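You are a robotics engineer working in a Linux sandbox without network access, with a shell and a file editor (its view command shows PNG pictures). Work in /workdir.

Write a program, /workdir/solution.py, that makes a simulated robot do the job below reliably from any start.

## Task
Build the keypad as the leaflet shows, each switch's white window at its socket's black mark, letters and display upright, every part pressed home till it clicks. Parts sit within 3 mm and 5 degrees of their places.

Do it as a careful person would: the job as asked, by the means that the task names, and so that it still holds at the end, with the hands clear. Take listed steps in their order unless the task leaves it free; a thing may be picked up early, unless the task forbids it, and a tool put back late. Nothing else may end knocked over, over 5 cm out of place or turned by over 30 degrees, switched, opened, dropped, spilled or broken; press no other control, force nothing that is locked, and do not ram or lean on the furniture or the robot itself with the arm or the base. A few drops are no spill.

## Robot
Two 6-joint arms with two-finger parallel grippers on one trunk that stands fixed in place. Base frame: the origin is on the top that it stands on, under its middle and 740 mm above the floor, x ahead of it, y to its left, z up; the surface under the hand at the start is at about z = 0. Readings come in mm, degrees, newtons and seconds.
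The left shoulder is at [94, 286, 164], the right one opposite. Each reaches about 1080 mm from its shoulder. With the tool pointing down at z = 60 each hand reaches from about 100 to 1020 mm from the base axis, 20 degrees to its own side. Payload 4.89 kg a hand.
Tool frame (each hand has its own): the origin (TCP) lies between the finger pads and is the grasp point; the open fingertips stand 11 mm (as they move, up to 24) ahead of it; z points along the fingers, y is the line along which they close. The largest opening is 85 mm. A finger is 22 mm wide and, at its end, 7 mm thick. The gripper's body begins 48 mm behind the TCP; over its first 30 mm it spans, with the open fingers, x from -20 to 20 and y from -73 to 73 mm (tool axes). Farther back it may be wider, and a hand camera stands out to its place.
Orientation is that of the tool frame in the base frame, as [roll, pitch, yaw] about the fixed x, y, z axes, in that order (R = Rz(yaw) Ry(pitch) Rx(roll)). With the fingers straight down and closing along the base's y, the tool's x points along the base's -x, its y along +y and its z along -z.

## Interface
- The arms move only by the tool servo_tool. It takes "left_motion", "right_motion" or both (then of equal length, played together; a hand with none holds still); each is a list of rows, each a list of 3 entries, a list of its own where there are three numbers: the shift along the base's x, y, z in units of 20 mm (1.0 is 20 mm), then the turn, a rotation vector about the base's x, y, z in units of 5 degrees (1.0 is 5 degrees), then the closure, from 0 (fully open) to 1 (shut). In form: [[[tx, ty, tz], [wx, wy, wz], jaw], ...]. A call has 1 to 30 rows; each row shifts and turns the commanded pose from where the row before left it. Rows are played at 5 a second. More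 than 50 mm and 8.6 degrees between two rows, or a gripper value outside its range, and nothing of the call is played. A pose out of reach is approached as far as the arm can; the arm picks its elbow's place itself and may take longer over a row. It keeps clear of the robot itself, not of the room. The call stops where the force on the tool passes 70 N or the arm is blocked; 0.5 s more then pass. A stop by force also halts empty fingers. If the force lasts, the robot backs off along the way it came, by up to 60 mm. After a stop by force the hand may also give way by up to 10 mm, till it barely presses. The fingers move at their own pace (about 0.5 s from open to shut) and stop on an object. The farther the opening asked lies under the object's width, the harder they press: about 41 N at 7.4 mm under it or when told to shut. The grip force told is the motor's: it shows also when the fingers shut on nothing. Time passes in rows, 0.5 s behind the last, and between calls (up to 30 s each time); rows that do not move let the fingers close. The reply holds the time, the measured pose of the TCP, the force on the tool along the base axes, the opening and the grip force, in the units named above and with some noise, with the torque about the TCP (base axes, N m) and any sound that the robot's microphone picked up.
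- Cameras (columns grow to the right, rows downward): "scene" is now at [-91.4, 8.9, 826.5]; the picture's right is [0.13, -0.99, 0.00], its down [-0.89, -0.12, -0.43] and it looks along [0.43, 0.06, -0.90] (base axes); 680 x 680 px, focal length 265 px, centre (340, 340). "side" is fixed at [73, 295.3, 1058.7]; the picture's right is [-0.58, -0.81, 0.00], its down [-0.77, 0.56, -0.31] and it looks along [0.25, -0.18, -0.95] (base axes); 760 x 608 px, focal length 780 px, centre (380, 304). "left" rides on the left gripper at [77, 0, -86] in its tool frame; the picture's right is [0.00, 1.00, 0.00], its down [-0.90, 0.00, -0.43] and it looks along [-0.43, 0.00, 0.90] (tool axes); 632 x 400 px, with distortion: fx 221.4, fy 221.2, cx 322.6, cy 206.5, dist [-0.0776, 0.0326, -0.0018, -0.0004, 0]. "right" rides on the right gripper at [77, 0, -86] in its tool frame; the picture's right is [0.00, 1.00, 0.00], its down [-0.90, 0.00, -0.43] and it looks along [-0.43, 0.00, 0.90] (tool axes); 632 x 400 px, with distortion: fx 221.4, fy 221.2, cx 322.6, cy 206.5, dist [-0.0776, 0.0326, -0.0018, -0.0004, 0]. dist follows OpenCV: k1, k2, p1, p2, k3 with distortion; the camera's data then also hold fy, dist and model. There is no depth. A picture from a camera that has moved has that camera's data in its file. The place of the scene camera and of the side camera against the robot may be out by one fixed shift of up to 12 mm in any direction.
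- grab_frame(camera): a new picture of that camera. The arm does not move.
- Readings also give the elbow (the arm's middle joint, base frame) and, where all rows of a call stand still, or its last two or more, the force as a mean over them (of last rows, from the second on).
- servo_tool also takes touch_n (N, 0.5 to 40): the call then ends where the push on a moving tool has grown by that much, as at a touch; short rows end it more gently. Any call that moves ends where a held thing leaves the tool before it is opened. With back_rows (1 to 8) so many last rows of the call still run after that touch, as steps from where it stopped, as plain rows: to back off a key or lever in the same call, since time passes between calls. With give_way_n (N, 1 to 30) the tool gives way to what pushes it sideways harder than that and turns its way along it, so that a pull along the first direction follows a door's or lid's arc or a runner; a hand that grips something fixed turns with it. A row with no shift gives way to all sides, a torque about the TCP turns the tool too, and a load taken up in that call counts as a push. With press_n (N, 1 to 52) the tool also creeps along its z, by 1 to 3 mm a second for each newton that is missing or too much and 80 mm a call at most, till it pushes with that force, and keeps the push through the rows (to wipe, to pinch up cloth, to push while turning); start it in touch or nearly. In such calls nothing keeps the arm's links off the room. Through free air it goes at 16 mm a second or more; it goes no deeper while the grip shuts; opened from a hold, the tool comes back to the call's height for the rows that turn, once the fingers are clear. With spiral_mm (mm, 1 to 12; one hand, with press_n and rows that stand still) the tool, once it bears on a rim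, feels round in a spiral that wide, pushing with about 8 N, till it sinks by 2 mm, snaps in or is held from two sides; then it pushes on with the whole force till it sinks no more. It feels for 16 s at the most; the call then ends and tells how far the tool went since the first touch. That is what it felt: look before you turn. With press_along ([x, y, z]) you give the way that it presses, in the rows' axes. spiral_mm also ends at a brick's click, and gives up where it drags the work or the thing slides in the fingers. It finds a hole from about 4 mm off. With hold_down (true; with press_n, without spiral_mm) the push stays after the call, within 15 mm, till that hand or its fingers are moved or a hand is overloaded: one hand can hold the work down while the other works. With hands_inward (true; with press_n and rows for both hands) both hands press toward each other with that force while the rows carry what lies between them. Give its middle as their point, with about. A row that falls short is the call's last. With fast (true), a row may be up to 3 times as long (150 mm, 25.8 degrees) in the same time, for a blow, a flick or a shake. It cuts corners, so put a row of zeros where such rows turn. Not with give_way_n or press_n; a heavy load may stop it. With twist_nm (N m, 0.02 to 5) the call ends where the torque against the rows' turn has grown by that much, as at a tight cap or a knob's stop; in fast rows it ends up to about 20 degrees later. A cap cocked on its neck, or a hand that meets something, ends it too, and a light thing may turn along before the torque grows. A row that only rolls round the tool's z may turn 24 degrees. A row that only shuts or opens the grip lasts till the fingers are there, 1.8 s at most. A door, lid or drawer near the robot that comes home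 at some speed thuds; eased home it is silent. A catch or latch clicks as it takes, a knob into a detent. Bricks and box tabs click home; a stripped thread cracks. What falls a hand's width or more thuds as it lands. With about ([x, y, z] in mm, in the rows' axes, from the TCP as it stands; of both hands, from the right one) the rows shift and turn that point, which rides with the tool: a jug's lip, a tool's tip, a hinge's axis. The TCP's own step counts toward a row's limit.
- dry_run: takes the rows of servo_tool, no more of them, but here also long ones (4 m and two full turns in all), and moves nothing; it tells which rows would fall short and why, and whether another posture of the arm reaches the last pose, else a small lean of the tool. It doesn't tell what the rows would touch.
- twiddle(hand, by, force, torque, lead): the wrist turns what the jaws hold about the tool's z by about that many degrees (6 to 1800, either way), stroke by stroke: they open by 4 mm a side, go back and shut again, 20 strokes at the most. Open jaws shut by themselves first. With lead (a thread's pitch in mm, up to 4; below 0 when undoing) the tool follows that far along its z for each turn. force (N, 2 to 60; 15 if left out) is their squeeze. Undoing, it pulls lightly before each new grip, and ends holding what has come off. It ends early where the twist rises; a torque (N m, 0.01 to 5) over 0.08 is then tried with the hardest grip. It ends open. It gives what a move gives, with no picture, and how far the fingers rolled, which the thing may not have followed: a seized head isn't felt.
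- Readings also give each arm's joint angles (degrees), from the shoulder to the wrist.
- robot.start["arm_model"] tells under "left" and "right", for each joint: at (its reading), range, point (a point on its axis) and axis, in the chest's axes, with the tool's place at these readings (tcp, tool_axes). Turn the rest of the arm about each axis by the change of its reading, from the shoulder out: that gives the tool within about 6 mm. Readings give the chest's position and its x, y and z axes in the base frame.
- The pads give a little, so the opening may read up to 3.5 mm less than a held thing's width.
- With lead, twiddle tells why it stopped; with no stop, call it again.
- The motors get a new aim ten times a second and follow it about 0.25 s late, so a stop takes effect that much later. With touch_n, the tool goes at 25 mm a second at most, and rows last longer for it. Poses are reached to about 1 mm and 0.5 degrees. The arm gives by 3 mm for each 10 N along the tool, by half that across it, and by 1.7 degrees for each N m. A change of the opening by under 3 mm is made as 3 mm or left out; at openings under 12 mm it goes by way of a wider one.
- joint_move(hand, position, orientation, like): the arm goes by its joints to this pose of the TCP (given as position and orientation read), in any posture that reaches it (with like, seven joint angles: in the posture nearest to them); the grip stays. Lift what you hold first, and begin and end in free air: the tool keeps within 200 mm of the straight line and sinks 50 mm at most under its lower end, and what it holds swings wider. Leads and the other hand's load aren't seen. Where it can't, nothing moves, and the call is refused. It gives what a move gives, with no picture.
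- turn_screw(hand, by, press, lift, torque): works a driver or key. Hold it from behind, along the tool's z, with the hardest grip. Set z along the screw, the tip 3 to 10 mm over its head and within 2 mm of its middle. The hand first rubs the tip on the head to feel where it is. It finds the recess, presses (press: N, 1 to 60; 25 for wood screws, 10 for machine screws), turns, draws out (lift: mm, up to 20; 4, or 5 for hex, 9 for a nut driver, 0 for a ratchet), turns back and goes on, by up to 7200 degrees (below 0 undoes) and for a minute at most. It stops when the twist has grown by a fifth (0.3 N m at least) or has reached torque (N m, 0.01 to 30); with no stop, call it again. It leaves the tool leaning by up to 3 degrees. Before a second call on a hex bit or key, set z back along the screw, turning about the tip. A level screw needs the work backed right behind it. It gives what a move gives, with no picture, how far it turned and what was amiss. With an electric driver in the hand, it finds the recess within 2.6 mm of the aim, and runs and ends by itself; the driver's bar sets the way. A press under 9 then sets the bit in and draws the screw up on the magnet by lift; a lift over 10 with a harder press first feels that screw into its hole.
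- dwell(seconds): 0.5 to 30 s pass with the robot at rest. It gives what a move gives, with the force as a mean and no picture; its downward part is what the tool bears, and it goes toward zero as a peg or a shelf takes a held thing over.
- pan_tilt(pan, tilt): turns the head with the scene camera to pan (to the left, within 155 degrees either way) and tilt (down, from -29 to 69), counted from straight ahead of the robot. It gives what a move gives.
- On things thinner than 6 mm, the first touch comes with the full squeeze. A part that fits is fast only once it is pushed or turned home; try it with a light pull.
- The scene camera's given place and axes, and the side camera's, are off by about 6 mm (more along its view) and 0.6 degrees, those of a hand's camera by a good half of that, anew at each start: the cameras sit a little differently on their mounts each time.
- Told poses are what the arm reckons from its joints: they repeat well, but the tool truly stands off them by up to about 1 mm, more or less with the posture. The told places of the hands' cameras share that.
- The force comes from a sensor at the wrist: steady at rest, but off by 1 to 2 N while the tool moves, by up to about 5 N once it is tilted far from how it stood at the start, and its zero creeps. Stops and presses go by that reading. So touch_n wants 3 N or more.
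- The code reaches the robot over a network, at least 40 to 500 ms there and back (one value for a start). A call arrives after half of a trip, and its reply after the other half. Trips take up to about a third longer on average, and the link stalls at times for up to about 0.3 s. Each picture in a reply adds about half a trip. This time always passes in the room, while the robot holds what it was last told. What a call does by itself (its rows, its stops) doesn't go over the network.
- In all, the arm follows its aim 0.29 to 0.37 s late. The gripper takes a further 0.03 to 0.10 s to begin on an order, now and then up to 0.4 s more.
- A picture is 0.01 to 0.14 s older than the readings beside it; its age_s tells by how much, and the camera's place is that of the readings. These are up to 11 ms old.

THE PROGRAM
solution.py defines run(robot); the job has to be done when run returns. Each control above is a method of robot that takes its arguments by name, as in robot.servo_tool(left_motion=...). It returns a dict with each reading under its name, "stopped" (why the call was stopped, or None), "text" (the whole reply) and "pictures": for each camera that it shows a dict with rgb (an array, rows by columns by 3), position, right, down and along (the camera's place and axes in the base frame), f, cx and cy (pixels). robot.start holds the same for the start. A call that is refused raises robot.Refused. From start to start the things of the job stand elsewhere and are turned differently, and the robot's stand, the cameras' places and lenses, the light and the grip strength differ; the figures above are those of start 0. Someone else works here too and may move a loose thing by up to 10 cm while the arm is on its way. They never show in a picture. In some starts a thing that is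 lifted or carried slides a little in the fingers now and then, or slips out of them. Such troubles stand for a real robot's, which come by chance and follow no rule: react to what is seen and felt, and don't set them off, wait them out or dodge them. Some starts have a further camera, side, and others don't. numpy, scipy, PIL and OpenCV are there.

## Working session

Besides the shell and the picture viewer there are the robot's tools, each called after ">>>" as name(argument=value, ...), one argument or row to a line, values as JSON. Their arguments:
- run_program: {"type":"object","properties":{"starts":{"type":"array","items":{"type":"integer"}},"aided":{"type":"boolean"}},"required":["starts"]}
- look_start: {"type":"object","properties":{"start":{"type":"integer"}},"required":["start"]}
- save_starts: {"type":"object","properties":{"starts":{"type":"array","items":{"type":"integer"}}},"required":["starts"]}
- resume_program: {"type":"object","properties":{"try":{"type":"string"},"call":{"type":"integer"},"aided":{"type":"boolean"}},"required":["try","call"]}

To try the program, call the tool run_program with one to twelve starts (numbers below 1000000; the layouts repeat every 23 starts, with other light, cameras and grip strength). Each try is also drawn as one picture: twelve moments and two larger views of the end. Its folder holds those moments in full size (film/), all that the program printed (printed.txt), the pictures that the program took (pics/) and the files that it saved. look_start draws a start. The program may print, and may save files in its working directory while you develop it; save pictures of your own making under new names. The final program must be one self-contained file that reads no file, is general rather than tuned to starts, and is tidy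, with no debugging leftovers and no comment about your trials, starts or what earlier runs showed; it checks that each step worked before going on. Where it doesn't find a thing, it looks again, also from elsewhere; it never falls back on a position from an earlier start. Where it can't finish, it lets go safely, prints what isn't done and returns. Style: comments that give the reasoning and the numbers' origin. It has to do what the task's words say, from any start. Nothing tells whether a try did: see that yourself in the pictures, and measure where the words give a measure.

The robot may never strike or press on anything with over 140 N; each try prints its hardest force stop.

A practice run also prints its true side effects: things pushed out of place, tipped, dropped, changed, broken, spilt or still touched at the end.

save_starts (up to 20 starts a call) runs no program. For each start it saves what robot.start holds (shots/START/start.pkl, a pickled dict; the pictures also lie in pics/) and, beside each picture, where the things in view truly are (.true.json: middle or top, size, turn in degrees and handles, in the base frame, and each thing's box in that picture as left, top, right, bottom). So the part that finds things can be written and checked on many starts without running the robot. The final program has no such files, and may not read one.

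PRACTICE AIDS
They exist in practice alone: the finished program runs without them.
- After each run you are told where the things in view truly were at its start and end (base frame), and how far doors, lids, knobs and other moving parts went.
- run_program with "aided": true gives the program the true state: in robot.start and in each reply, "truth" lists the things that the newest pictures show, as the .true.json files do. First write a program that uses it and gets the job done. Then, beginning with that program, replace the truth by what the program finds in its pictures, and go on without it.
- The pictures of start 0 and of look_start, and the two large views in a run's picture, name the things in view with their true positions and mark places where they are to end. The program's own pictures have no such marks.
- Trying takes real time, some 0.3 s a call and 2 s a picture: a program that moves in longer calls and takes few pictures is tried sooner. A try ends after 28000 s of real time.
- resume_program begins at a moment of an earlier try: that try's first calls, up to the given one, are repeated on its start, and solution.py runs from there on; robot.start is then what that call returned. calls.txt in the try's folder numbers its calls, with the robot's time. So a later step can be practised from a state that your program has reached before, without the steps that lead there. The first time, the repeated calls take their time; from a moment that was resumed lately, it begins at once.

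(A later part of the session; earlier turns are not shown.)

```bash
cd /workdir; cat src/05_dev.py src/10_geometry.py src/20_arm.py src/30_view.py
```

```text
import time as _time, pickle as _pickle  # dev
_LOG = open("log.txt", "w", buffering=1) if __name__ != "S" else None  # dev
def say(*a): print(*[round(float(x), 2) if isinstance(x, (float, np.floating)) else x for x in a], file=_LOG)  # dev
_DBG = []  # dev
import itertools
from collections import Counter, deque, namedtuple
from functools import cache

import cv2
import numpy as np
from numpy.linalg import inv, norm
from scipy.ndimage import gaussian_filter1d, map_coordinates
from scipy.optimize import least_squares
from scipy.spatial.transform import Rotation

HANDS = ("left", "right")
OTHER = {"left": "right", "right": "left"}
UP = np.array([0.0, 0.0, 1.0])


class Setback(Exception):
    """A step did not work and may be tried again; the text says what was found."""


class DeadEnd(Exception):
    """The job cannot go on."""


# ---------------------------------------------------------------------- geometry
# Lengths are in mm, angles in degrees, and poses are 4 x 4 matrices.

def pose(at=(0, 0, 0), turn=(0, 0, 0)):
    """The pose at a point, turned by a rotation vector."""
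    T = np.eye(4)
    T[:3, :3] = cv2.Rodrigues(np.radians(np.array(turn, float)))[0]
    T[:3, 3] = at
    return T


def level(x, y, z, yaw):
    return pose((x, y, z), (0, 0, yaw))


def apply(T, points):
    return np.asarray(points, float) @ T[:3, :3].T + T[:3, 3]


def moved(T, shift=(0, 0, 0), turn=(0, 0, 0)):
    """T shifted along, and turned in place about, the base's axes."""
    out = pose(turn=turn) @ T
    out[:3, 3] = T[:3, 3] + shift
    return out


def change(start, end):
    """The shift and the turn that moved() needs to get from one pose to another."""
    turn = Rotation.from_matrix(end[:3, :3] @ start[:3, :3].T).as_rotvec(degrees=True)
    return end[:3, 3] - start[:3, 3], turn


def line(start, end, stride, twist):
    """Evenly spaced poses after start, up to end, at most stride mm and twist degrees apart."""
    shift, turn = change(start, end)
    count = int(max(norm(shift) / stride, norm(turn) / twist)) + 1
    return [moved(start, shift * k / count, turn * k / count) for k in range(1, count + 1)]


def yaw_of(T):
    return np.degrees(np.arctan2(T[1, 0], T[0, 0]))


def tilt_of(T):
    return np.degrees(np.arccos(np.clip(T[2, 2], -1, 1)))


def wrapped(angle):
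    return (angle + 180) % 360 - 180


class Box:
    """A box grown by a radius, which also serves as a rod or a ball.

    The arm is to stay gap away from it.
    """

    def __init__(self, frame, half, radius=0.0, gap=3.0):
        self.frame, self.half = frame, np.array(half, float)
        self.radius, self.gap = radius, gap

    @classmethod
    def rod(cls, start, end, radius, gap=3.0):
        along = np.subtract(end, start)
        axis = np.cross(UP, along)
        angle = np.degrees(np.arctan2(norm(axis), along[2]))
        frame = pose(np.add(start, end) / 2, axis / (norm(axis) + 1e-9) * angle)
        return cls(frame, (0, 0, norm(along) / 2), radius, gap)

    def local(self, points):
        return (points - self.frame[:3, 3]) @ self.frame[:3, :3]

    def distance(self, points):
        """From its surface to each point; negative inside."""
        beyond = np.abs(self.local(points)) - self.half
        return norm(np.maximum(beyond, 0), axis=-1) + np.minimum(beyond.max(-1), 0) - self.radius

    def hides(self, eye, points):
        """Whether it lies between the eye and each point."""
        start = self.local(eye)
        way = self.local(points) - start + 1e-9
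        reach = self.half + self.radius
        low, high = (-reach - start) / way, (reach - start) / way
        enter, leave = np.minimum(low, high).max(-1), np.maximum(low, high).min(-1)
        crossed = (enter < leave) & (leave > 0) & (enter < 1)
        if self.radius and crossed.any():      # its corners are round: try along the crossing
            steps = np.linspace(np.maximum(enter[crossed], 0), np.minimum(leave[crossed], 1), 9)
            passed = eye + steps[..., None] * (points[crossed] - eye)
            crossed[crossed] = self.distance(passed).min(0) < 0
        return crossed


def beside(point, boxes):
    """Those of the boxes that are near a point, but not under it."""
    return [box for box in boxes
            if box.distance(point) < 80 and not box.hides(point + 50 * UP, point[None] - 20 * UP)[0]]


# ------------------------------------------------------------------------ an arm
# Sizes and joint ranges are the right arm's in robot.start["arm_model"]; the left one is its
# mirror image. A posture is six numbers: the base joint's angle, the wrist's distance ahead of
# the base axis, the TCP's height, the wrist's pitch and the last two joint angles. A straight
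# line between two postures swings round the base at an even height and never winds a joint up.

MIRROR = {"right": np.array([1.0, 1, 1]), "left": np.array([1.0, -1, 1])}
SHOULDER = np.array([60.0, -420, 164])
UPPER_ARM, FOREARM, WRIST_ASIDE, WRIST_AHEAD, WRIST_TO_TCP = 425.0, 392.0, 134.0, 100.0, 242.0
JOINT_LOW = np.array([-170, -95, 2, -66, -170, -175]) + 2
JOINT_HIGH = np.array([170, 112, 164, 273, 170, 175]) - 2
POSTURE_MM = np.array([8, 1, 1, 4, 4, 2])      # rough travel of the hand for a unit of each number

WIDEST = 85.0
FINGER_HALF = 11.0                              # half a finger's width
FINGERS_DOWN = pose(turn=(0, 180, 0))
LENS = np.array([76.8, 0, -86.15])              # the hand camera in the tool frame, as the robot tells it
CAMERA = pose(LENS, (0, -25.48, 0)) @ level(0, 0, 0, 90)


def fingertip(opening):
    """How far the tips stand ahead of the TCP, as felt on the bench at several openings."""
    return np.interp(opening, [0, 16, 30, 45, 60, 85], [23.9, 24.3, 23.6, 21.8, 18.9, 10.9])


def posture_of(hand, tool):
    """The posture that puts the TCP at a pose. Skeleton tells whether the arm can take it."""
    m = MIRROR[hand]
    x_axis, z_axis = tool[:3, 0] * m, tool[:3, 2] * m
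    wrist = tool[:3, 3] * m - WRIST_TO_TCP * z_axis - SHOULDER
    ahead = np.sqrt(max(wrist[0] ** 2 + wrist[1] ** 2 - WRIST_ASIDE ** 2, 0))
    swing = np.arctan2(wrist[1], wrist[0]) - np.arctan2(WRIST_ASIDE, ahead)
    out = np.array([np.cos(swing), np.sin(swing), 0])
    pitch = np.arctan2(-z_axis @ out, -z_axis[2])
    link = np.cos(pitch) * out - np.sin(pitch) * UP
    bend = np.arccos(np.clip(z_axis @ np.cross(UP, out), -1, 1))
    roll = np.arctan2(-x_axis @ np.cross(z_axis, link), -x_axis @ link)
    return np.array([wrapped(np.degrees(swing)), ahead, tool[2, 3], *np.degrees([pitch, bend, roll])])


class Skeleton:
    """Where an arm's links are in each of a list of postures."""

    def __init__(self, hand, postures):
        postures = np.atleast_2d(postures)
        swing, _, _, pitch, bend, roll = np.radians(postures).T[..., None]
        out = np.cos(swing) * [1, 0, 0] + np.sin(swing) * [0, 1, 0]
        aside = np.cross(UP, out)
        link = np.cos(pitch) * out - np.sin(pitch) * UP
        z_axis = np.cross(aside, link) * np.sin(bend) + aside * np.cos(bend)
        x_axis = -link * np.cos(roll) - np.cross(z_axis, link) * np.sin(roll)
        rise = postures[:, 2:3] - WRIST_TO_TCP * z_axis[:, 2:] - SHOULDER[2]
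        wrist = SHOULDER + postures[:, 1:2] * out + WRIST_ASIDE * aside + rise * UP
        span_out = postures[:, 1:2] - WRIST_AHEAD * np.cos(pitch)
        span_up = rise + WRIST_AHEAD * np.sin(pitch)
        elbow_cos = (span_out ** 2 + span_up ** 2 - UPPER_ARM ** 2 - FOREARM ** 2) / (2 * UPPER_ARM * FOREARM)
        fold = np.arccos(np.clip(elbow_cos, -1, 1))
        lean = np.arctan2(span_out, span_up) - np.arctan2(FOREARM * np.sin(fold), UPPER_ARM + FOREARM * elbow_cos)
        joints = np.degrees(np.hstack([swing, lean, fold, lean + fold - pitch, bend, roll]))
        # An arm that is almost straight, or a wrist near its singular line, moves badly.
        self.possible = (np.all((joints > JOINT_LOW) & (joints < JOINT_HIGH), axis=1) & (joints[:, 2] > 14)
                         & (np.abs(joints[:, 4] - 90) < 65) & (postures[:, 1] > 40))

        m = MIRROR[hand]
        self.tools = np.tile(np.eye(4), (len(postures), 1, 1))
        self.tools[:, :3] = np.stack([x_axis * m, np.cross(z_axis * m, x_axis * m), z_axis * m,
                                      (wrist + WRIST_TO_TCP * z_axis) * m], axis=-1)
        # Links as rods (start, end, radius), with radii measured in pictures of the arm.
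        shoulder = SHOULDER + 0 * out
        elbow = shoulder + UPPER_ARM * (np.sin(lean) * out + np.cos(lean) * UP)
        knee = wrist - WRIST_AHEAD * link
        forearm_end = knee - 127 * aside
        self.trunk, self.outer = ([(a * m, b * m, r) for a, b, r in rods] for rods in (
            [(shoulder - 164 * UP, shoulder - 134 * UP, 72), (shoulder - 134 * UP, shoulder + 15 * UP, 62),
             (shoulder, shoulder + 155 * aside, 62), (shoulder + 138 * aside, elbow + 138 * aside, 58)],
            [(elbow + 138 * aside, elbow, 62), (elbow, forearm_end, 48), (forearm_end, knee + 20 * aside, 42),
             (knee - 20 * link, wrist, 42)]))

    def in_base(self, points):
        """Points of the tool frame, for every posture."""
        return np.einsum("nij,kj->nki", self.tools[:, :3, :3], points) + self.tools[:, None, :3, 3]


def hand_rods(opening):
    """The gripper as rods in the tool frame, as the other hand's camera shows it."""
    tip, half = fingertip(opening), opening / 2
    rods = [((0, 0, -125), (0, 0, -280), 42), ((0, -12, -75), (0, 12, -75), 28),        # body, palm
            ((82, 0, -100), (40, 0, -118), 18), ((-47, 0, -92), (-47, 0, -108), 18)]    # camera, plug
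    for side in (-1, 1):
        knuckle, joint = (0, side * (43 + opening / 7), -74), (0, side * (half + 16), tip - 52)
        rods += [(joint, knuckle, 20), ((-7, side * (half + 6), tip - 22), (7, side * (half + 6), tip - 22), 7)]
        rods += [((x, side * (half + 3.5), tip - 3), (x, side * (half + 3.5), tip - 36), 3.6) for x in (-8, 0, 8)]
    return [(np.array(a, float), np.array(b, float), r) for a, b, r in rods]


def balls_along(start, end, radius):
    """Centres of balls that fill a rod, or the same rod in several postures."""
    count = int(np.max(norm(end - start, axis=-1)) / max(0.9 * radius, 8)) + 2
    return np.linspace(start, end, count, axis=-2)


def arm_boxes(hand, posture, opening, gap=45.0):
    """An arm at rest, as an obstacle. The robot itself keeps some 35 mm between its arms."""
    bones = Skeleton(hand, posture)
    links = [Box.rod(a[0], b[0], r, gap) for a, b, r in bones.trunk + bones.outer]
    return links + [Box.rod(*apply(bones.tools[0], [a, b]), r, gap) for a, b, r in hand_rods(opening)]


# The head's mast: foot, bracket and the leaning pole, as the hand cameras show them.
MAST = [Box(pose((0, 0, 20)), (0, 0, 20), 49, gap=14), Box(pose((-24, 0, 96)), (96, 25, 9), gap=10),
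        Box.rod((-8, 0, 105), (-160, 0, 770), 22, gap=25)]
SELF_GAPS = (13, 22, 23, 23)    # what dry_run wants between a hand and its own foot, base, shoulder and upper arm


def clearance(hand, postures, opening, boxes, floor, load=None):
    """For each posture, how much room the arm has beyond what it must keep; negative if too little.

    The hand is to stay over the height floor. load is the middle of a held part, in the tool frame.
    """
    bones = Skeleton(hand, postures)
    rods = hand_rods(opening) + ([] if load is None else [(load, load, 14)])
    groups = [(bones.in_base(balls_along(a, b, r)), r) for a, b, r in rods]
    groups += [(balls_along(a, b, r), r) for a, b, r in bones.outer[::-1]]
    centres = np.concatenate([g for g, _ in groups], axis=1)
    radii = np.concatenate([np.full(g.shape[1], r) for g, r in groups])
    room = (centres[..., 2] - radii).min(1) - floor
    for box in boxes:
        room = np.minimum(room, (box.distance(centres) - radii).min(1) - box.gap)
    free = sum(g.shape[1] for g, _ in groups[:len(rods) + 1])     # the hand and the wrist's last link
    for (start, end, radius), gap in zip(bones.trunk, SELF_GAPS):
        along, offsets = (end - start)[:, None], centres[:, :free] - start[:, None]
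        share = np.clip((offsets * along).sum(-1) / (along ** 2).sum(-1), 0, 1)
        apart = norm(offsets - share[..., None] * along, axis=-1) - radii[:free] - radius
        room = np.minimum(room, apart.min(1) - gap)
    return np.where(bones.possible, room, -1000.0)


# ---------------------------------------------------------------------- pictures

class View:
    """A picture, its camera's pose, and the parts of the robot that were in the way."""

    def __init__(self, picture, mount=np.eye(4), blockers=(), hand=None):
        self.rgb = np.ascontiguousarray(np.asarray(picture["rgb"])[..., :3], np.uint8)
        axes = np.array([picture["right"], picture["down"], picture["along"]], float).T
        self.told = pose(picture["position"], Rotation.from_matrix(axes).as_rotvec(degrees=True))
        self.frame = self.told @ mount
        self.focal = np.array([picture["f"], picture.get("fy", picture["f"])], float)
        self.centre = np.array([picture["cx"], picture["cy"]], float)
        self.bending = np.array(picture.get("dist", [0] * 5), float)
        self.blockers, self.hand = list(blockers), hand
        self.screens = []       # things that may hide some of the part that is being looked at

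    @property
    def eye(self):
        return self.frame[:3, 3]

    def pale(self):
        """Green and blue together: white things stand out from wood in these."""
        return self.rgb[..., 1:].mean(2, dtype=np.float32)

    def project(self, points, frame=None):
        frame = self.frame if frame is None else frame
        seen = (points - frame[:3, 3]) @ frame[:3, :3]
        depth = np.maximum(seen[..., 2], 1e-3)
        x, y = np.clip(seen[..., 0] / depth, -5, 5), np.clip(seen[..., 1] / depth, -5, 5)
        k1, k2, p1, p2, k3 = self.bending
        r2 = x * x + y * y
        grown = 1 + r2 * (k1 + r2 * (k2 + r2 * k3))
        return self.centre + self.focal * np.stack([x * grown + 2 * p1 * x * y + p2 * (r2 + 2 * x * x),
                                                    y * grown + 2 * p2 * x * y + p1 * (r2 + 2 * y * y)], -1)

    def rays(self, pixels):
        straight = cv2.undistortPointsIter(
            ((np.reshape(pixels, (-1, 1, 2)) - self.centre) / self.focal), np.eye(3), self.bending,
            None, None, (cv2.TERM_CRITERIA_COUNT, 20, 0)).reshape(-1, 2)
        rays = np.c_[straight, np.ones(len(straight))] @ self.frame[:3, :3].T
        return rays / norm(rays, axis=1, keepdims=True)

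    def on_plane(self, pixels, z):
        """Where the pixels' rays come down to a height; far away if they never do."""
        rays = self.rays(pixels)
        return self.eye + rays * ((z - self.eye[2]) / np.minimum(rays[:, 2:], -1e-3))

    def sees(self, points, boxes=(), border=4):
        points = np.atleast_2d(points)
        pixels = self.project(points)
        seen = np.all((pixels > border) & (pixels < np.array(self.rgb.shape[1::-1]) - 1 - border), -1)
        for box in [*self.blockers, *boxes]:
            seen[seen] = ~box.hides(self.eye, points[seen])
        return seen

    def sample(self, image, points):
        """The image's values at a grid of points in space."""
        return cv2.remap(image, self.project(points).astype(np.float32), None, cv2.INTER_LINEAR)


def grid(xs, ys, z):
    return np.stack([*np.meshgrid(xs, ys), np.full((len(ys), len(xs)), float(z))], -1)


def rectangle_edges(middle, half, spacing, bright_inside):
    """Spots on a level rectangle's sides, each with a step along the side and one to its brighter face."""
    edges = []
    for axis, side in itertools.product((0, 1), (-1, 1)):
        out, along = side * np.eye(3)[axis], np.eye(3)[1 - axis]
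        count = max(1, int(2 * half[1 - axis] / spacing))
        for share in (np.arange(count) + 1) / (count + 1) * 2 - 1:
            spot = np.array(middle) + out * half[axis] + along * share * half[1 - axis]
            edges.append([spot, spot + 0.1 * along, spot + (-0.1 if bright_inside else 0.1) * out])
    return np.array(edges)


def find_edges(view, edges, reach, boxes):
    """For edges expected in a picture: which were found, at what pixels, and the way across them."""
    spot, along, bright = np.moveaxis(view.project(edges), 1, 0)
    across = (along - spot)[:, ::-1] * [-1, 1]
    across *= (np.sign(((bright - spot) * across).sum(1)) / (norm(across, axis=1) + 1e-9))[:, None]
    offsets = np.arange(-reach, reach + 0.01, 0.25)
    lines = spot[:, None] + offsets[:, None] * across[:, None]
    levels = map_coordinates(view.pale(), [lines[..., 1], lines[..., 0]], order=3, mode="nearest")
    slopes = 4 * gaussian_filter1d(levels, 2, axis=1, order=1)
    peak, rows = slopes[:, 1:-1].argmax(1) + 1, np.arange(len(edges))
    before, top, after = (slopes[rows, peak + k] for k in (-1, 0, 1))
    offset = offsets[peak] + 0.125 * (before - after) / np.minimum(before - 2 * top + after, -1e-6)
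    expected = view.sees(edges[:, 0], boxes)
    found = expected & (top > 0.08 * levels.max(1) + 2) & (np.abs(offset) < reach - 0.3)
    return expected, found, spot + offset[:, None] * across, across


def fit_edges(views, edges, guess, reaches, slack, boxes=(), remount=False):
    """The level pose that lays a thing's edges on those in the pictures, and the share that agree.

    slack is how far x, y, z and yaw may be from the guess. With remount, the error of the camera's
    mount is found too, and each picture may be off by the arm's own error of about 0.4 mm.
    """
    slack = np.r_[slack, [3, 3, 3, 0.5, 0.5, 0.5] + [0.4] * 3 * len(views) if remount else []]

    def unpack(x):
        mount = pose(x[4:7], x[7:10]) if remount else None
        frames = [moved(view.told @ mount, x[10 + 3 * k:13 + 3 * k]) if remount else view.frame
                  for k, view in enumerate(views)]
        return moved(guess, x[:3], (0, 0, x[3])), mount, frames

    def misses(x):
        thing, _, frames = unpack(x)
        spots = apply(thing, edges[:, 0])
        return np.concatenate([((view.project(spots[found], frame) - pixels[found]) * across[found]).sum(1)
                               for view, frame, (_, found, pixels, across) in zip(views, frames, marks)])

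    x, thing, mount = np.zeros(len(slack)), guess, None
    for reach in reaches:
        marks = [find_edges(view, apply(thing, edges), reach, boxes) for view in views]
        x = least_squares(lambda x: np.r_[misses(x), 0.3 * x / slack], x, loss="soft_l1", f_scale=0.3).x
        thing, mount, frames = unpack(x)
        for view, frame in zip(views, frames):
            view.frame = frame
    # Long sides agree even with a thing that has slid along them, so the few crosswise edges are
    # counted apart. Half of these will do: a frame's side seen at a graze often does not show.
    is_crosswise = np.abs(edges[:, 1, 1] - edges[:, 0, 1]) > 0.05
    expected, found = (np.concatenate([is_crosswise[mark[k]] for mark in marks]) for k in (0, 1))
    agreeing = found[np.abs(misses(x)) < reaches[-1] / 2]
    return thing, min(len(agreeing) / max(len(expected), 30), 2 * agreeing.sum() / max(expected.sum(), 8)), mount
```

```bash
cd /workdir; cat src/40_bench.py src/50_hands.py
```

```text
# ------------------------------------------------- the bench, the leaflet and the case
# The case's frame lies on its plate, x along the row of keys and y toward the display, which is
# also the side of the sockets' black marks. All sizes were measured in hand-camera pictures.

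PLATE_Z = 22.3
SOCKETS = [(side * 24 + 19.05 * k, -19.0) for side, first in ((-1, -3), (1, 0)) for k in range(first, first + 4)]
DISPLAY_AT, SHAFTS = (0.0, 24.0), [(-99.0, 20.0), (99.0, 20.0)]
FRAME_HALF, FRAME_HEIGHT, SHAFT_HEIGHT = (23.3, 13.0), 3.0, 13.0        # the display's frame; the knobs' shafts

# The leaflet's frame lies in the middle of its foot, x toward the wall. Its sheet leans back.
SHEET_WIDTH, SHEET_HEIGHT, STAND_DEPTH = 424.0, 314.0, 195.0
SHEET = pose(turn=(0, -61, 0)) @ pose((SHEET_HEIGHT / 2, 0, 0))
LEAFLET_MARGIN = 8.0        # kept clear of it, unless a part lies right beside it
SHEET_EDGES = apply(SHEET, rectangle_edges((0, 0, 0), (SHEET_HEIGHT / 2, SHEET_WIDTH / 2), 14, True))


def tint(rgb):
    """Colour without brightness: the logarithms of red and of blue over green."""
    levels = np.log(np.asarray(rgb, np.float32) + 6)
    return levels[..., [0, 2]] - levels[..., 1:2]


def find_bench(view):
    """The bench top's least and greatest x and y: as far as its colour goes on."""
    xs, ys = np.arange(-400, 1100, 5.0), np.arange(-1100, 1100, 5.0)
    colours = tint(view.sample(cv2.blur(view.rgb, (3, 3)), grid(xs, ys, 0)))
    inner_x, inner_y = (xs > 100) & (xs < 400), np.abs(ys) < 550
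    wood = norm(colours - np.median(colours[inner_y][:, inner_x], axis=(0, 1)), axis=-1) < 0.15
    xs, ys = xs[wood[inner_y].mean(0) > 0.25], ys[wood[:, inner_x].mean(1) > 0.25]
    return np.array([[xs[0], ys[0]], [xs[-1], ys[-1]]])


def match_leaflet(views, middle, reach, yaws, cell):
    """The pose near middle at which the sheet's outline has paper inside it and something darker outside.

    Gives it with the mean contrast (a logarithm, 0.3 at most).
    """
    spots, inward = SHEET_EDGES[::2, 0], 10 * (SHEET_EDGES[::2, 2] - SHEET_EDGES[::2, 0])
    steps = np.arange(-reach, reach + 1, cell)
    places = grid(middle[0] + steps, middle[1] + steps, 0).reshape(-1, 1, 3)
    images = [np.log(cv2.GaussianBlur(view.pale(), (0, 0), 1) + 6) for view in views]
    best = (None, -np.inf)
    for yaw in yaws:
        contrasts = []
        for view, image in zip(views, images):
            seen = view.sees(apply(level(*middle[:2], 0, yaw), spots), border=15) | (view.hand is None)
            inside, outside = (view.sample(image, places + apply(level(0, 0, 0, yaw), (spots + side * inward)[seen]))
                               for side in (cell, -cell)) if seen.any() else np.zeros((2, len(places), 0))
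            contrasts.append(np.clip(inside - outside, -0.3, 0.3))
        scores = np.hstack(contrasts).sum(1) / max(np.hstack(contrasts).shape[1], 20)
        if scores.max() > best[1]:
            best = (level(*places[scores.argmax(), 0], yaw), scores.max())
    return best


def match_case(view, middle, reach, yaws, cell, boxes=()):
    """The case's pose within reach of middle, from its pattern seen from above, and the match (0 to 1)."""
    spots = grid(np.arange(-136, 137, cell), np.arange(-56, 57, cell), 0)[..., :2]
    pattern = np.full(spots.shape[:2], 0.55, np.float32)
    patches = [((0, 0), (125, 46), 0.2), ((0, 0), (121, 42), 1), (DISPLAY_AT, (23, 13), 0.15)]
    for at, half, shade in patches + [(socket, (7.1, 7.1), 0.15) for socket in SOCKETS]:
        pattern[np.all(np.abs(spots - at) <= half, -1)] = shade
    count = int((reach + 140) / cell)
    steps = cell * np.arange(-count, count + 1)
    plane = grid(middle[0] + steps, middle[1] + steps, PLATE_Z)
    top = view.sample(view.pale(), plane)
    seen = view.sees(plane.reshape(-1, 3), boxes).reshape(top.shape)
    if not seen.any():
        return None, 0.0
    usual = float(np.median(top[seen]))
    top[~seen] = usual
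    top += np.random.default_rng(0).normal(0, 0.03 * usual, top.shape).astype(np.float32)   # blank areas match nothing
    top, pattern = (cv2.GaussianBlur(image, (0, 0), 1) for image in (top, pattern))
    best = (None, 0.0)
    for yaw in yaws:
        turned = cv2.warpAffine(top, cv2.getRotationMatrix2D((count, count), float(yaw), 1), top.shape,
                                borderValue=usual)
        _, score, _, corner = cv2.minMaxLoc(cv2.matchTemplate(turned, pattern, cv2.TM_CCOEFF_NORMED))
        if score > best[1]:
            x, y = steps[list(corner)] - spots[0, 0]
            best = (level(*middle[:2], PLATE_Z, yaw) @ pose((x, y, 0)), score)
    return best


class Room:
    """What is known to stand on the bench."""

    def __init__(self):
        self.bench = self.leaflet = self.case = None
        self.doubt = 45.0       # how far off the leaflet may be; at first only the head's camera has seen it
        self.margin = LEAFLET_MARGIN
        self.spots = []         # loose parts and trays
        self.fitted = []        # the steps that are done

    def tall_boxes(self):
        """Things that stand in the way of arms and of eyes."""
        if self.leaflet is None:
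            return list(MAST)
        gap, half_width = self.margin + self.doubt, SHEET_WIDTH / 2
        return MAST + [Box(self.leaflet @ SHEET @ pose((0, 0, -10)), (SHEET_HEIGHT / 2 + 3, half_width, 12), gap=gap),
                       Box(self.leaflet @ pose((STAND_DEPTH - 65, 0, 60)), (65, half_width, 60), gap=gap),
                       Box(pose((self.bench[1, 0] + 200, 0, 0)), (200, 2000, 2000), gap=30)]      # the wall

    def fittings(self):
        """What stands on the case's plate."""
        sizes = {DISPLAY_AT: (*np.subtract(FRAME_HALF, 0.3), FRAME_HEIGHT - 0.1),
                 **dict.fromkeys(SHAFTS, (3, 3, SHAFT_HEIGHT))}
        return ([Box(self.case @ pose((*at, 0)), half, gap=1.5) for at, half in sizes.items()]
                + [self.fitted_box(step) for step in self.fitted])

    def home(self, step):
        return self.case @ pose((*step.at, SEATS[step.shape.kind].home))

    def fitted_box(self, step):
        return Box(self.home(step) @ pose(step.shape.middle), step.shape.half, gap=1.5)

    def case_box(self, wider=0):
        """Fingers may come down onto its plate, so it has no gap; its sides are made wider instead."""
        return Box(self.case @ pose((0, 0, -PLATE_Z / 2)), (125 + wider, 46 + wider, PLATE_Z / 2), gap=0)

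    def boxes(self, but=None):
        on_case = [] if self.case is None else [self.case_box(wider=2), *self.fittings()]
        return self.tall_boxes() + on_case + [spot.box() for spot in self.spots if spot is not but]

    def trays(self):
        return [spot.box() for spot in self.spots if spot.colour == "tray"]

    def screens_at(self, place):
        return beside(place, [self.case_box(wider=1), *self.trays()])

    def floors_at(self, place):
        """The heights that a part there may be lying at: the bench's, a tray's or its holes', the plate's."""
        floors = [0.0]
        if any(tray.distance(place) < 14 for tray in self.trays()):
            floors += [2 * TRAY_HALF[2], 2 * TRAY_HALF[2] + SEATS["switch"].home]
        return floors + [PLATE_Z] * bool(self.case_box().distance(place) < 15)

    def case_edges(self, eye=None):
        """Edges of the white plate, of its empty sockets and, for a given eye, round the display's frame."""
        edges = [rectangle_edges((0, 0, 0), (121, 42), 6, True)]
        edges += [rectangle_edges((*at, 0), (7.1, 7.1), 3.5, False) for at in SOCKETS[len(self.fitted):]]
        if eye is not None:
            foot = rectangle_edges((*DISPLAY_AT, 0), FRAME_HALF, 3.5, False)
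            faces_away = ((apply(inv(self.case), eye) - foot[:, 0]) * (foot[:, 2] - foot[:, 0])).sum(1) < 0
            edges.append(foot + FRAME_HEIGHT * faces_away[:, None, None] * UP)
        return np.concatenate(edges)

    def shows(self, view, points, border=8):
        """Which points on the bench a picture shows well enough to find a part there."""
        shown = np.all((points[:, :2] > self.bench[0] - 15) & (points[:, :2] < self.bench[1]), 1)
        shown &= norm(points - view.eye, axis=1) < min(600, 2.4 * view.eye[2])
        shown[shown] = view.sees(points[shown], self.tall_boxes(), border)
        return shown


# ---------------------------------------------------------------------- the hands

PARKED = np.array([-145.0, 380, 330, 0, 90, 0])     # swung back, its shoulder clear of the work
AJAR = 30.0                                         # the opening of an empty hand on its way
TRAVEL_FLOOR = 30.0                                 # over any loose part, known or not
TRAVEL_SPARE = 12.0                                 # a moving arm strays from its line


class Hands:
    """Moves one arm at a time, the other being parked, and takes the pictures.

    Every move starts from the measured pose, so errors of the commanded one never add up.
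    """

    def __init__(self, robot, room):
        self.robot, self.room, self.reply = robot, room, robot.start
        self.asked = dict.fromkeys(HANDS, AJAR)
        self.mount = dict.fromkeys(HANDS, np.eye(4))
        self.bias = dict.fromkeys(HANDS, np.zeros(3))
        self.gaps = dict.fromkeys(HANDS, np.diag([0.3, 0.3, 0.3, 0.05, 0])[:4])     # see fit_bias
        self.load = dict.fromkeys(HANDS)        # a held part's middle, in the tool frame
        self.snapped = False                    # whether a snap has been heard
        self.active = None
        self.time_allowed = 4500.0              # seconds; the job takes about 2000
        self.trail = deque(maxlen=3)            # the last ways through free air, each from its end back
        self.random = np.random.default_rng(0)

    def tool(self, hand):
        turn = Rotation.from_euler("xyz", self.reply[hand + "_orientation"], degrees=True)
        return pose(self.reply[hand + "_position"] + self.bias[hand], turn.as_rotvec(degrees=True))

    def posture(self, hand):
        return posture_of(hand, self.tool(hand))

    def width(self, hand):
        return min(self.reply[hand + "_grip_width"], WIDEST)

    def force(self, hand):
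        return np.array(self.reply[hand + "_ft_force"], float)

    def rows(self, hand, path):
        steps = [change(a, b) for a, b in zip([self.tool(hand), *path], path)]
        return [[(shift / 20).tolist(), (turn / 5).tolist(), 1 - self.asked[hand] / WIDEST] for shift, turn in steps]

    def call(self, control, **arguments):
        """Uses one of the robot's controls, and listens for a part that snaps home."""
        if self.reply["time_s"] > self.time_allowed:
            self.time_allowed += 200        # enough to let go and withdraw
            raise DeadEnd("the job is taking far too long")
        try:
            reply = getattr(self.robot, control)(**arguments)
        except self.robot.Refused as refusal:
            raise Setback(f"{control} was refused: {refusal}") from refusal
        self.snapped |= any(line.startswith("heard") and "snap" in line for line in reply["text"].splitlines())
        return reply

    def send(self, hand, rows, **options):
        """Plays rows as they are; False if they were stopped or fell short."""
        self.reply = self.call("servo_tool", **{hand + "_motion": rows}, **options)
        lines = self.reply["text"].splitlines()  # dev
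        if self.reply["stopped"] and "as much as was asked" not in self.reply["stopped"] or "out of reach" in self.reply["text"]: say("    stop:", self.reply["stopped"], [l[:200] for l in lines if "out of reach" in l])  # dev
        return not self.reply["stopped"] and "out of reach" not in self.reply["text"]

    def play(self, hand, path, still=1, **options):
        """Goes through the poses, a row each, or more where they lie too far apart for one."""
        path = [tool for a, b in zip([self.tool(hand), *path], path) for tool in line(a, b, 48, 8.4)]
        rows = self.rows(hand, path + path[-1:] * still)
        return all(self.send(hand, rows[first:first + 30], **options) for first in range(0, len(rows), 30))

    def slide(self, hand, goal, step=15.0, still=1, **options):
        """Goes to a pose in a straight line."""
        return self.play(hand, line(self.tool(hand), goal, step, 6), still, **options)

    def shift(self, hand, by, step=15.0, still=1, **options):
        return self.slide(hand, moved(self.tool(hand), by), step, still, **options)

    def grip(self, hand, opening):
        self.asked[hand] = float(opening)
        self.play(hand, [self.tool(hand)], still=2)

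    def settle(self, hand, goal, within=0.25):
        """Comes down to a near pose exactly. The joints ignore steps under 1 mm, so corrections go by way of a bob."""
        self.slide(hand, goal)
        for _ in range(3):
            shift, turn = change(self.tool(hand), goal)
            if norm(shift[:2]) < within and abs(shift[2]) < 3 * within and norm(turn) < 0.4:
                break
            self.play(hand, [moved(goal, height * UP) for height in (6, 6, 3, 1, 0)])

    # -- ways through free air

    def room_at(self, hand, postures, opening=None, floor=TRAVEL_FLOOR, boxes=None, loaded=True):
        """clearance() among the things in the room; the other arm counts as parked once work has begun."""
        other = OTHER[hand]
        standing = arm_boxes(other, PARKED if self.active else self.posture(other), self.width(other))
        boxes = self.room.boxes() if boxes is None else boxes
        opening = self.width(hand) if opening is None else opening
        return clearance(hand, postures, opening, boxes + standing, floor, self.load[hand] if loaded else None)

    def route(self, hand, end, spare):
        """Postures from here to end with straight, clear ways between them, or None."""
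        start = self.posture(hand)
        at_ends = self.room_at(hand, [start, end])

        def is_clear(a, b):
            way = np.linspace(a, b, int(norm((b - a) * POSTURE_MM) / 20) + 2)
            from_ends = norm((way[:, None] - [start, end]) * POSTURE_MM, axis=-1)
            needed = np.minimum(spare, (at_ends - 1.5 + 0.1 * from_ends).min(1))    # tight ends are eased away from
            return all(np.all(self.room_at(hand, way[k::4]) >= needed[k::4]) for k in (2, 0, 1, 3) if k < len(way))

        def raised(posture, height):
            return np.r_[posture[:2], max(height, posture[2]), posture[3:]]

        def detours():
            yield []
            for height in (90, 130, 200, 290, 380):
                yield [raised(start, height), raised(end, height)]
            for spread in np.linspace(0.1, 1, 250):
                ahead, height = self.random.uniform((200, 70), (650, 380))
                ways = [p + spread * self.random.uniform(size=6) * ([p[0], ahead, height, 0, 90, p[5]] - p)
                        + spread * self.random.normal(size=6) * [12, 0, 0, 0, 0, 25] for p in (start, end)]
                yield ways[:1] + [np.r_[(start[0] + end[0]) / 2, ahead, height, 0, 90, (start[5] + end[5]) / 2]] * (
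                    self.random.uniform() < 0.5) + ways[1:]

        if at_ends[1] < -1:
            return None
        for vias in detours():
            postures = [start, *vias, end]
            if all(is_clear(a, b) for a, b in zip(postures, postures[1:])):
                for k in range(len(vias), 0, -1):
                    if is_clear(postures[k - 1], postures[k + 1]):
                        del postures[k]
                return postures
        return None

    def legs(self, hand, postures):
        """The poses of each straight way, a row apart: 45 mm and 8 degrees, less when low."""
        legs = []
        for a, b in zip(postures, postures[1:]):
            tools = Skeleton(hand, np.linspace(a, b, 9)).tools
            stride = 45 if min(a[2], b[2]) > 110 else 30
            rows = max(max(norm(shift) / stride, norm(turn) / 8) for shift, turn in map(change, tools, tools[1:]))
            legs.append(list(Skeleton(hand, np.linspace(a, b, int(8 * rows) + 2)[1:]).tools))
        return legs

    def plan(self, hand, goal, beyond=()):
        """Legs to goal that the robot agrees to, with the poses beyond it, or None."""
        for spare in (TRAVEL_SPARE, 2.5 * TRAVEL_SPARE):
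            postures = self.route(hand, posture_of(hand, goal), spare)
            if postures is None:
                say("    no route", hand, self.posture(hand).round(), posture_of(hand, goal).round(), self.room_at(hand, [self.posture(hand), posture_of(hand, goal)]))  # dev
                break
            legs = self.legs(hand, postures)
            skip = sum(map(len, legs)) // (28 - len(legs) - len(beyond)) + 1
            path = [tool for leg in legs for tool in leg[::-skip][::-1]] + list(beyond)
            answer = self.call("dry_run", **{hand + "_motion": self.rows(hand, path)})
            if "fall short" not in answer["text"]:
                return legs
            say("    dry run:", len(path), answer["text"][:200], posture_of(hand, goal).round(), self.room_at(hand, [posture_of(hand, goal)]))  # dev
        return None

    def follow(self, hand, legs):
        self.trail.append([self.tool(hand), *itertools.chain(*legs)][::-1])
        for leg in legs:
            self.play(hand, leg, still=int(leg is legs[-1]))
            if self.reply["stopped"] or norm(change(self.tool(hand), leg[-1])[0]) > 8:
                raise Setback(f"the {hand} arm did not get there ({self.reply['stopped'] or 'out of reach'})")

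    def go(self, hand, posture):
        """An arm that is boxed in first backs out the way it came."""
        while (legs := self.plan(hand, Skeleton(hand, posture).tools[0])) is None:
            if not self.trail:
                raise Setback(f"the {hand} arm has no clear way")
            say("    back out")  # dev
            self.play(hand, self.trail.pop())
        self.follow(hand, legs)
        self.trail.clear()

    def park(self, hand):
        if norm((self.posture(hand) - PARKED) * POSTURE_MM) > 50:
            self.go(hand, PARKED)

    def use(self, hand):
        if self.active:
            self.park(self.active if self.active != hand else OTHER[hand])
        self.active = hand

    # -- looking

    def picture(self, camera):
        picture = self.call("grab_frame", camera=camera)["pictures"][camera]
        arms = [box for hand in HANDS for box in arm_boxes(hand, self.posture(hand), self.width(hand))]
        if camera not in HANDS:
            return View(picture, blockers=arms)
        lens = apply(self.tool(camera), LENS)
        if self.load[camera] is not None:
            arms.append(Box(self.tool(camera) @ pose(self.load[camera]), (8, 0, 0), 15))
        view = View(picture, self.mount[camera], [box for box in arms if box.distance(lens) > 8], camera)
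        self.fit_bias(view)
        view.tool = self.tool(camera)  # dev
        return view

    def fit_bias(self, view):
        """Makes the tool's readings agree with its camera's told pose, in which the parts are measured.

        The two differ by a steady fraction of a millimetre, and the camera may be set forward along
        its axis. Both are fitted to all pictures so far; the first rows of gaps say that both are
        likely small.
        """
        hand, along, tool = view.hand, view.told[:3, 2], view.told @ inv(CAMERA)
        gaps = np.vstack([self.gaps[hand], np.c_[np.eye(3), along, tool[:3, 3] - self.reply[hand + "_position"]]])
        fit = np.linalg.lstsq(gaps[:, :4], gaps[:, 4], rcond=None)[0]
        self.gaps[hand], self.bias[hand] = gaps, fit[:3]

    def viewpoints(self, hand, point, distance, lean, avoid, off_axis):
        """Free tool poses from which the hand's camera sees a point, each with its room, the best first.

        lean is the wanted turn of the tool about its y; at 25 the camera looks straight down.
        The point lies off_axis degrees from the tool's z toward the fingers, which begin at 35.
        Directions of view near those in avoid are put last.
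        """
        sight = apply(pose(turn=(0, -off_axis, 0)), UP)
        tools, costs = [], []
        for farther, leaning, yaw in itertools.product((1, 1.15, 1.4, 1.8), (0, 20, -20, 40, 60), range(0, 360, 20)):
            tool = level(*point, yaw) @ pose(turn=(0, lean + leaning, 0)) @ FINGERS_DOWN
            tools.append(tool @ pose(-LENS - farther * distance * sight))
            alike = max([tool[:3, :3] @ sight @ (point - eye) / norm(point - eye) for eye in avoid], default=-1)
            apart = np.degrees(np.arccos(np.clip(alike, -1, 1)))
            costs.append(1000 * (farther - 1) + 8 * abs(leaning) + 15 * max(0, 40 - apart))
        postures = np.array([posture_of(hand, tool) for tool in tools])
        room = self.room_at(hand, postures)
        costs += 0.2 * norm((postures - self.posture(hand)) * POSTURE_MM, axis=1) - 8 * np.minimum(room, 15)
        costs += 8 * np.maximum(postures[:, 0] - 100, 0)        # swung that far, the arm is boxed in by the mast
        around = point + 12 * np.array([[1, 0, 0], [-1, 0, 0], [0, 1, 0], [0, -1, 0]])
        lenses = np.array([apply(tool, LENS) for tool in tools])
        for box in beside(point, self.room.boxes()):        # neighbours may hide its foot
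            costs += 120 * sum(box.hides(foot, lenses) for foot in around - 5 * UP)
        for k in np.argsort(costs):
            if room[k] > 2:
                boxes = self.room.tall_boxes() + arm_boxes(hand, postures[k], 0)[:4]
                if not any(box.hides(lenses[k], np.r_[[point], around[box.distance(around) > 3]]).any()
                           for box in boxes):
                    yield tools[k], room[k]

    def look(self, point, distance, lean, off_axis, avoid=(), hands=None):
        """A picture of a point, taken by the first of the hands that gets a view of it, or None."""
        point = np.array(point, float)
        for hand in hands or self.nearest_first(point):
            refused = []        # after a refusal only roomier poses are worth asking about
            for tool, room in self.viewpoints(hand, point, distance, lean, avoid, off_axis):
                if len(refused) < 6 and room > min(max(refused, default=0), 10 * len(refused)) + 2:
                    self.use(hand)
                    if legs := self.plan(hand, tool):
                        self.follow(hand, legs)
                        return self.picture(hand)
                    refused.append(room + 3)
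        return None

    def nearest_first(self, point):
        """The arm on the point's side comes first; near the middle, the one at work."""
        lead = {"left": 120, "right": -120, None: 0}[self.active]
        return HANDS if point[1] + lead > 0 else HANDS[::-1]
```

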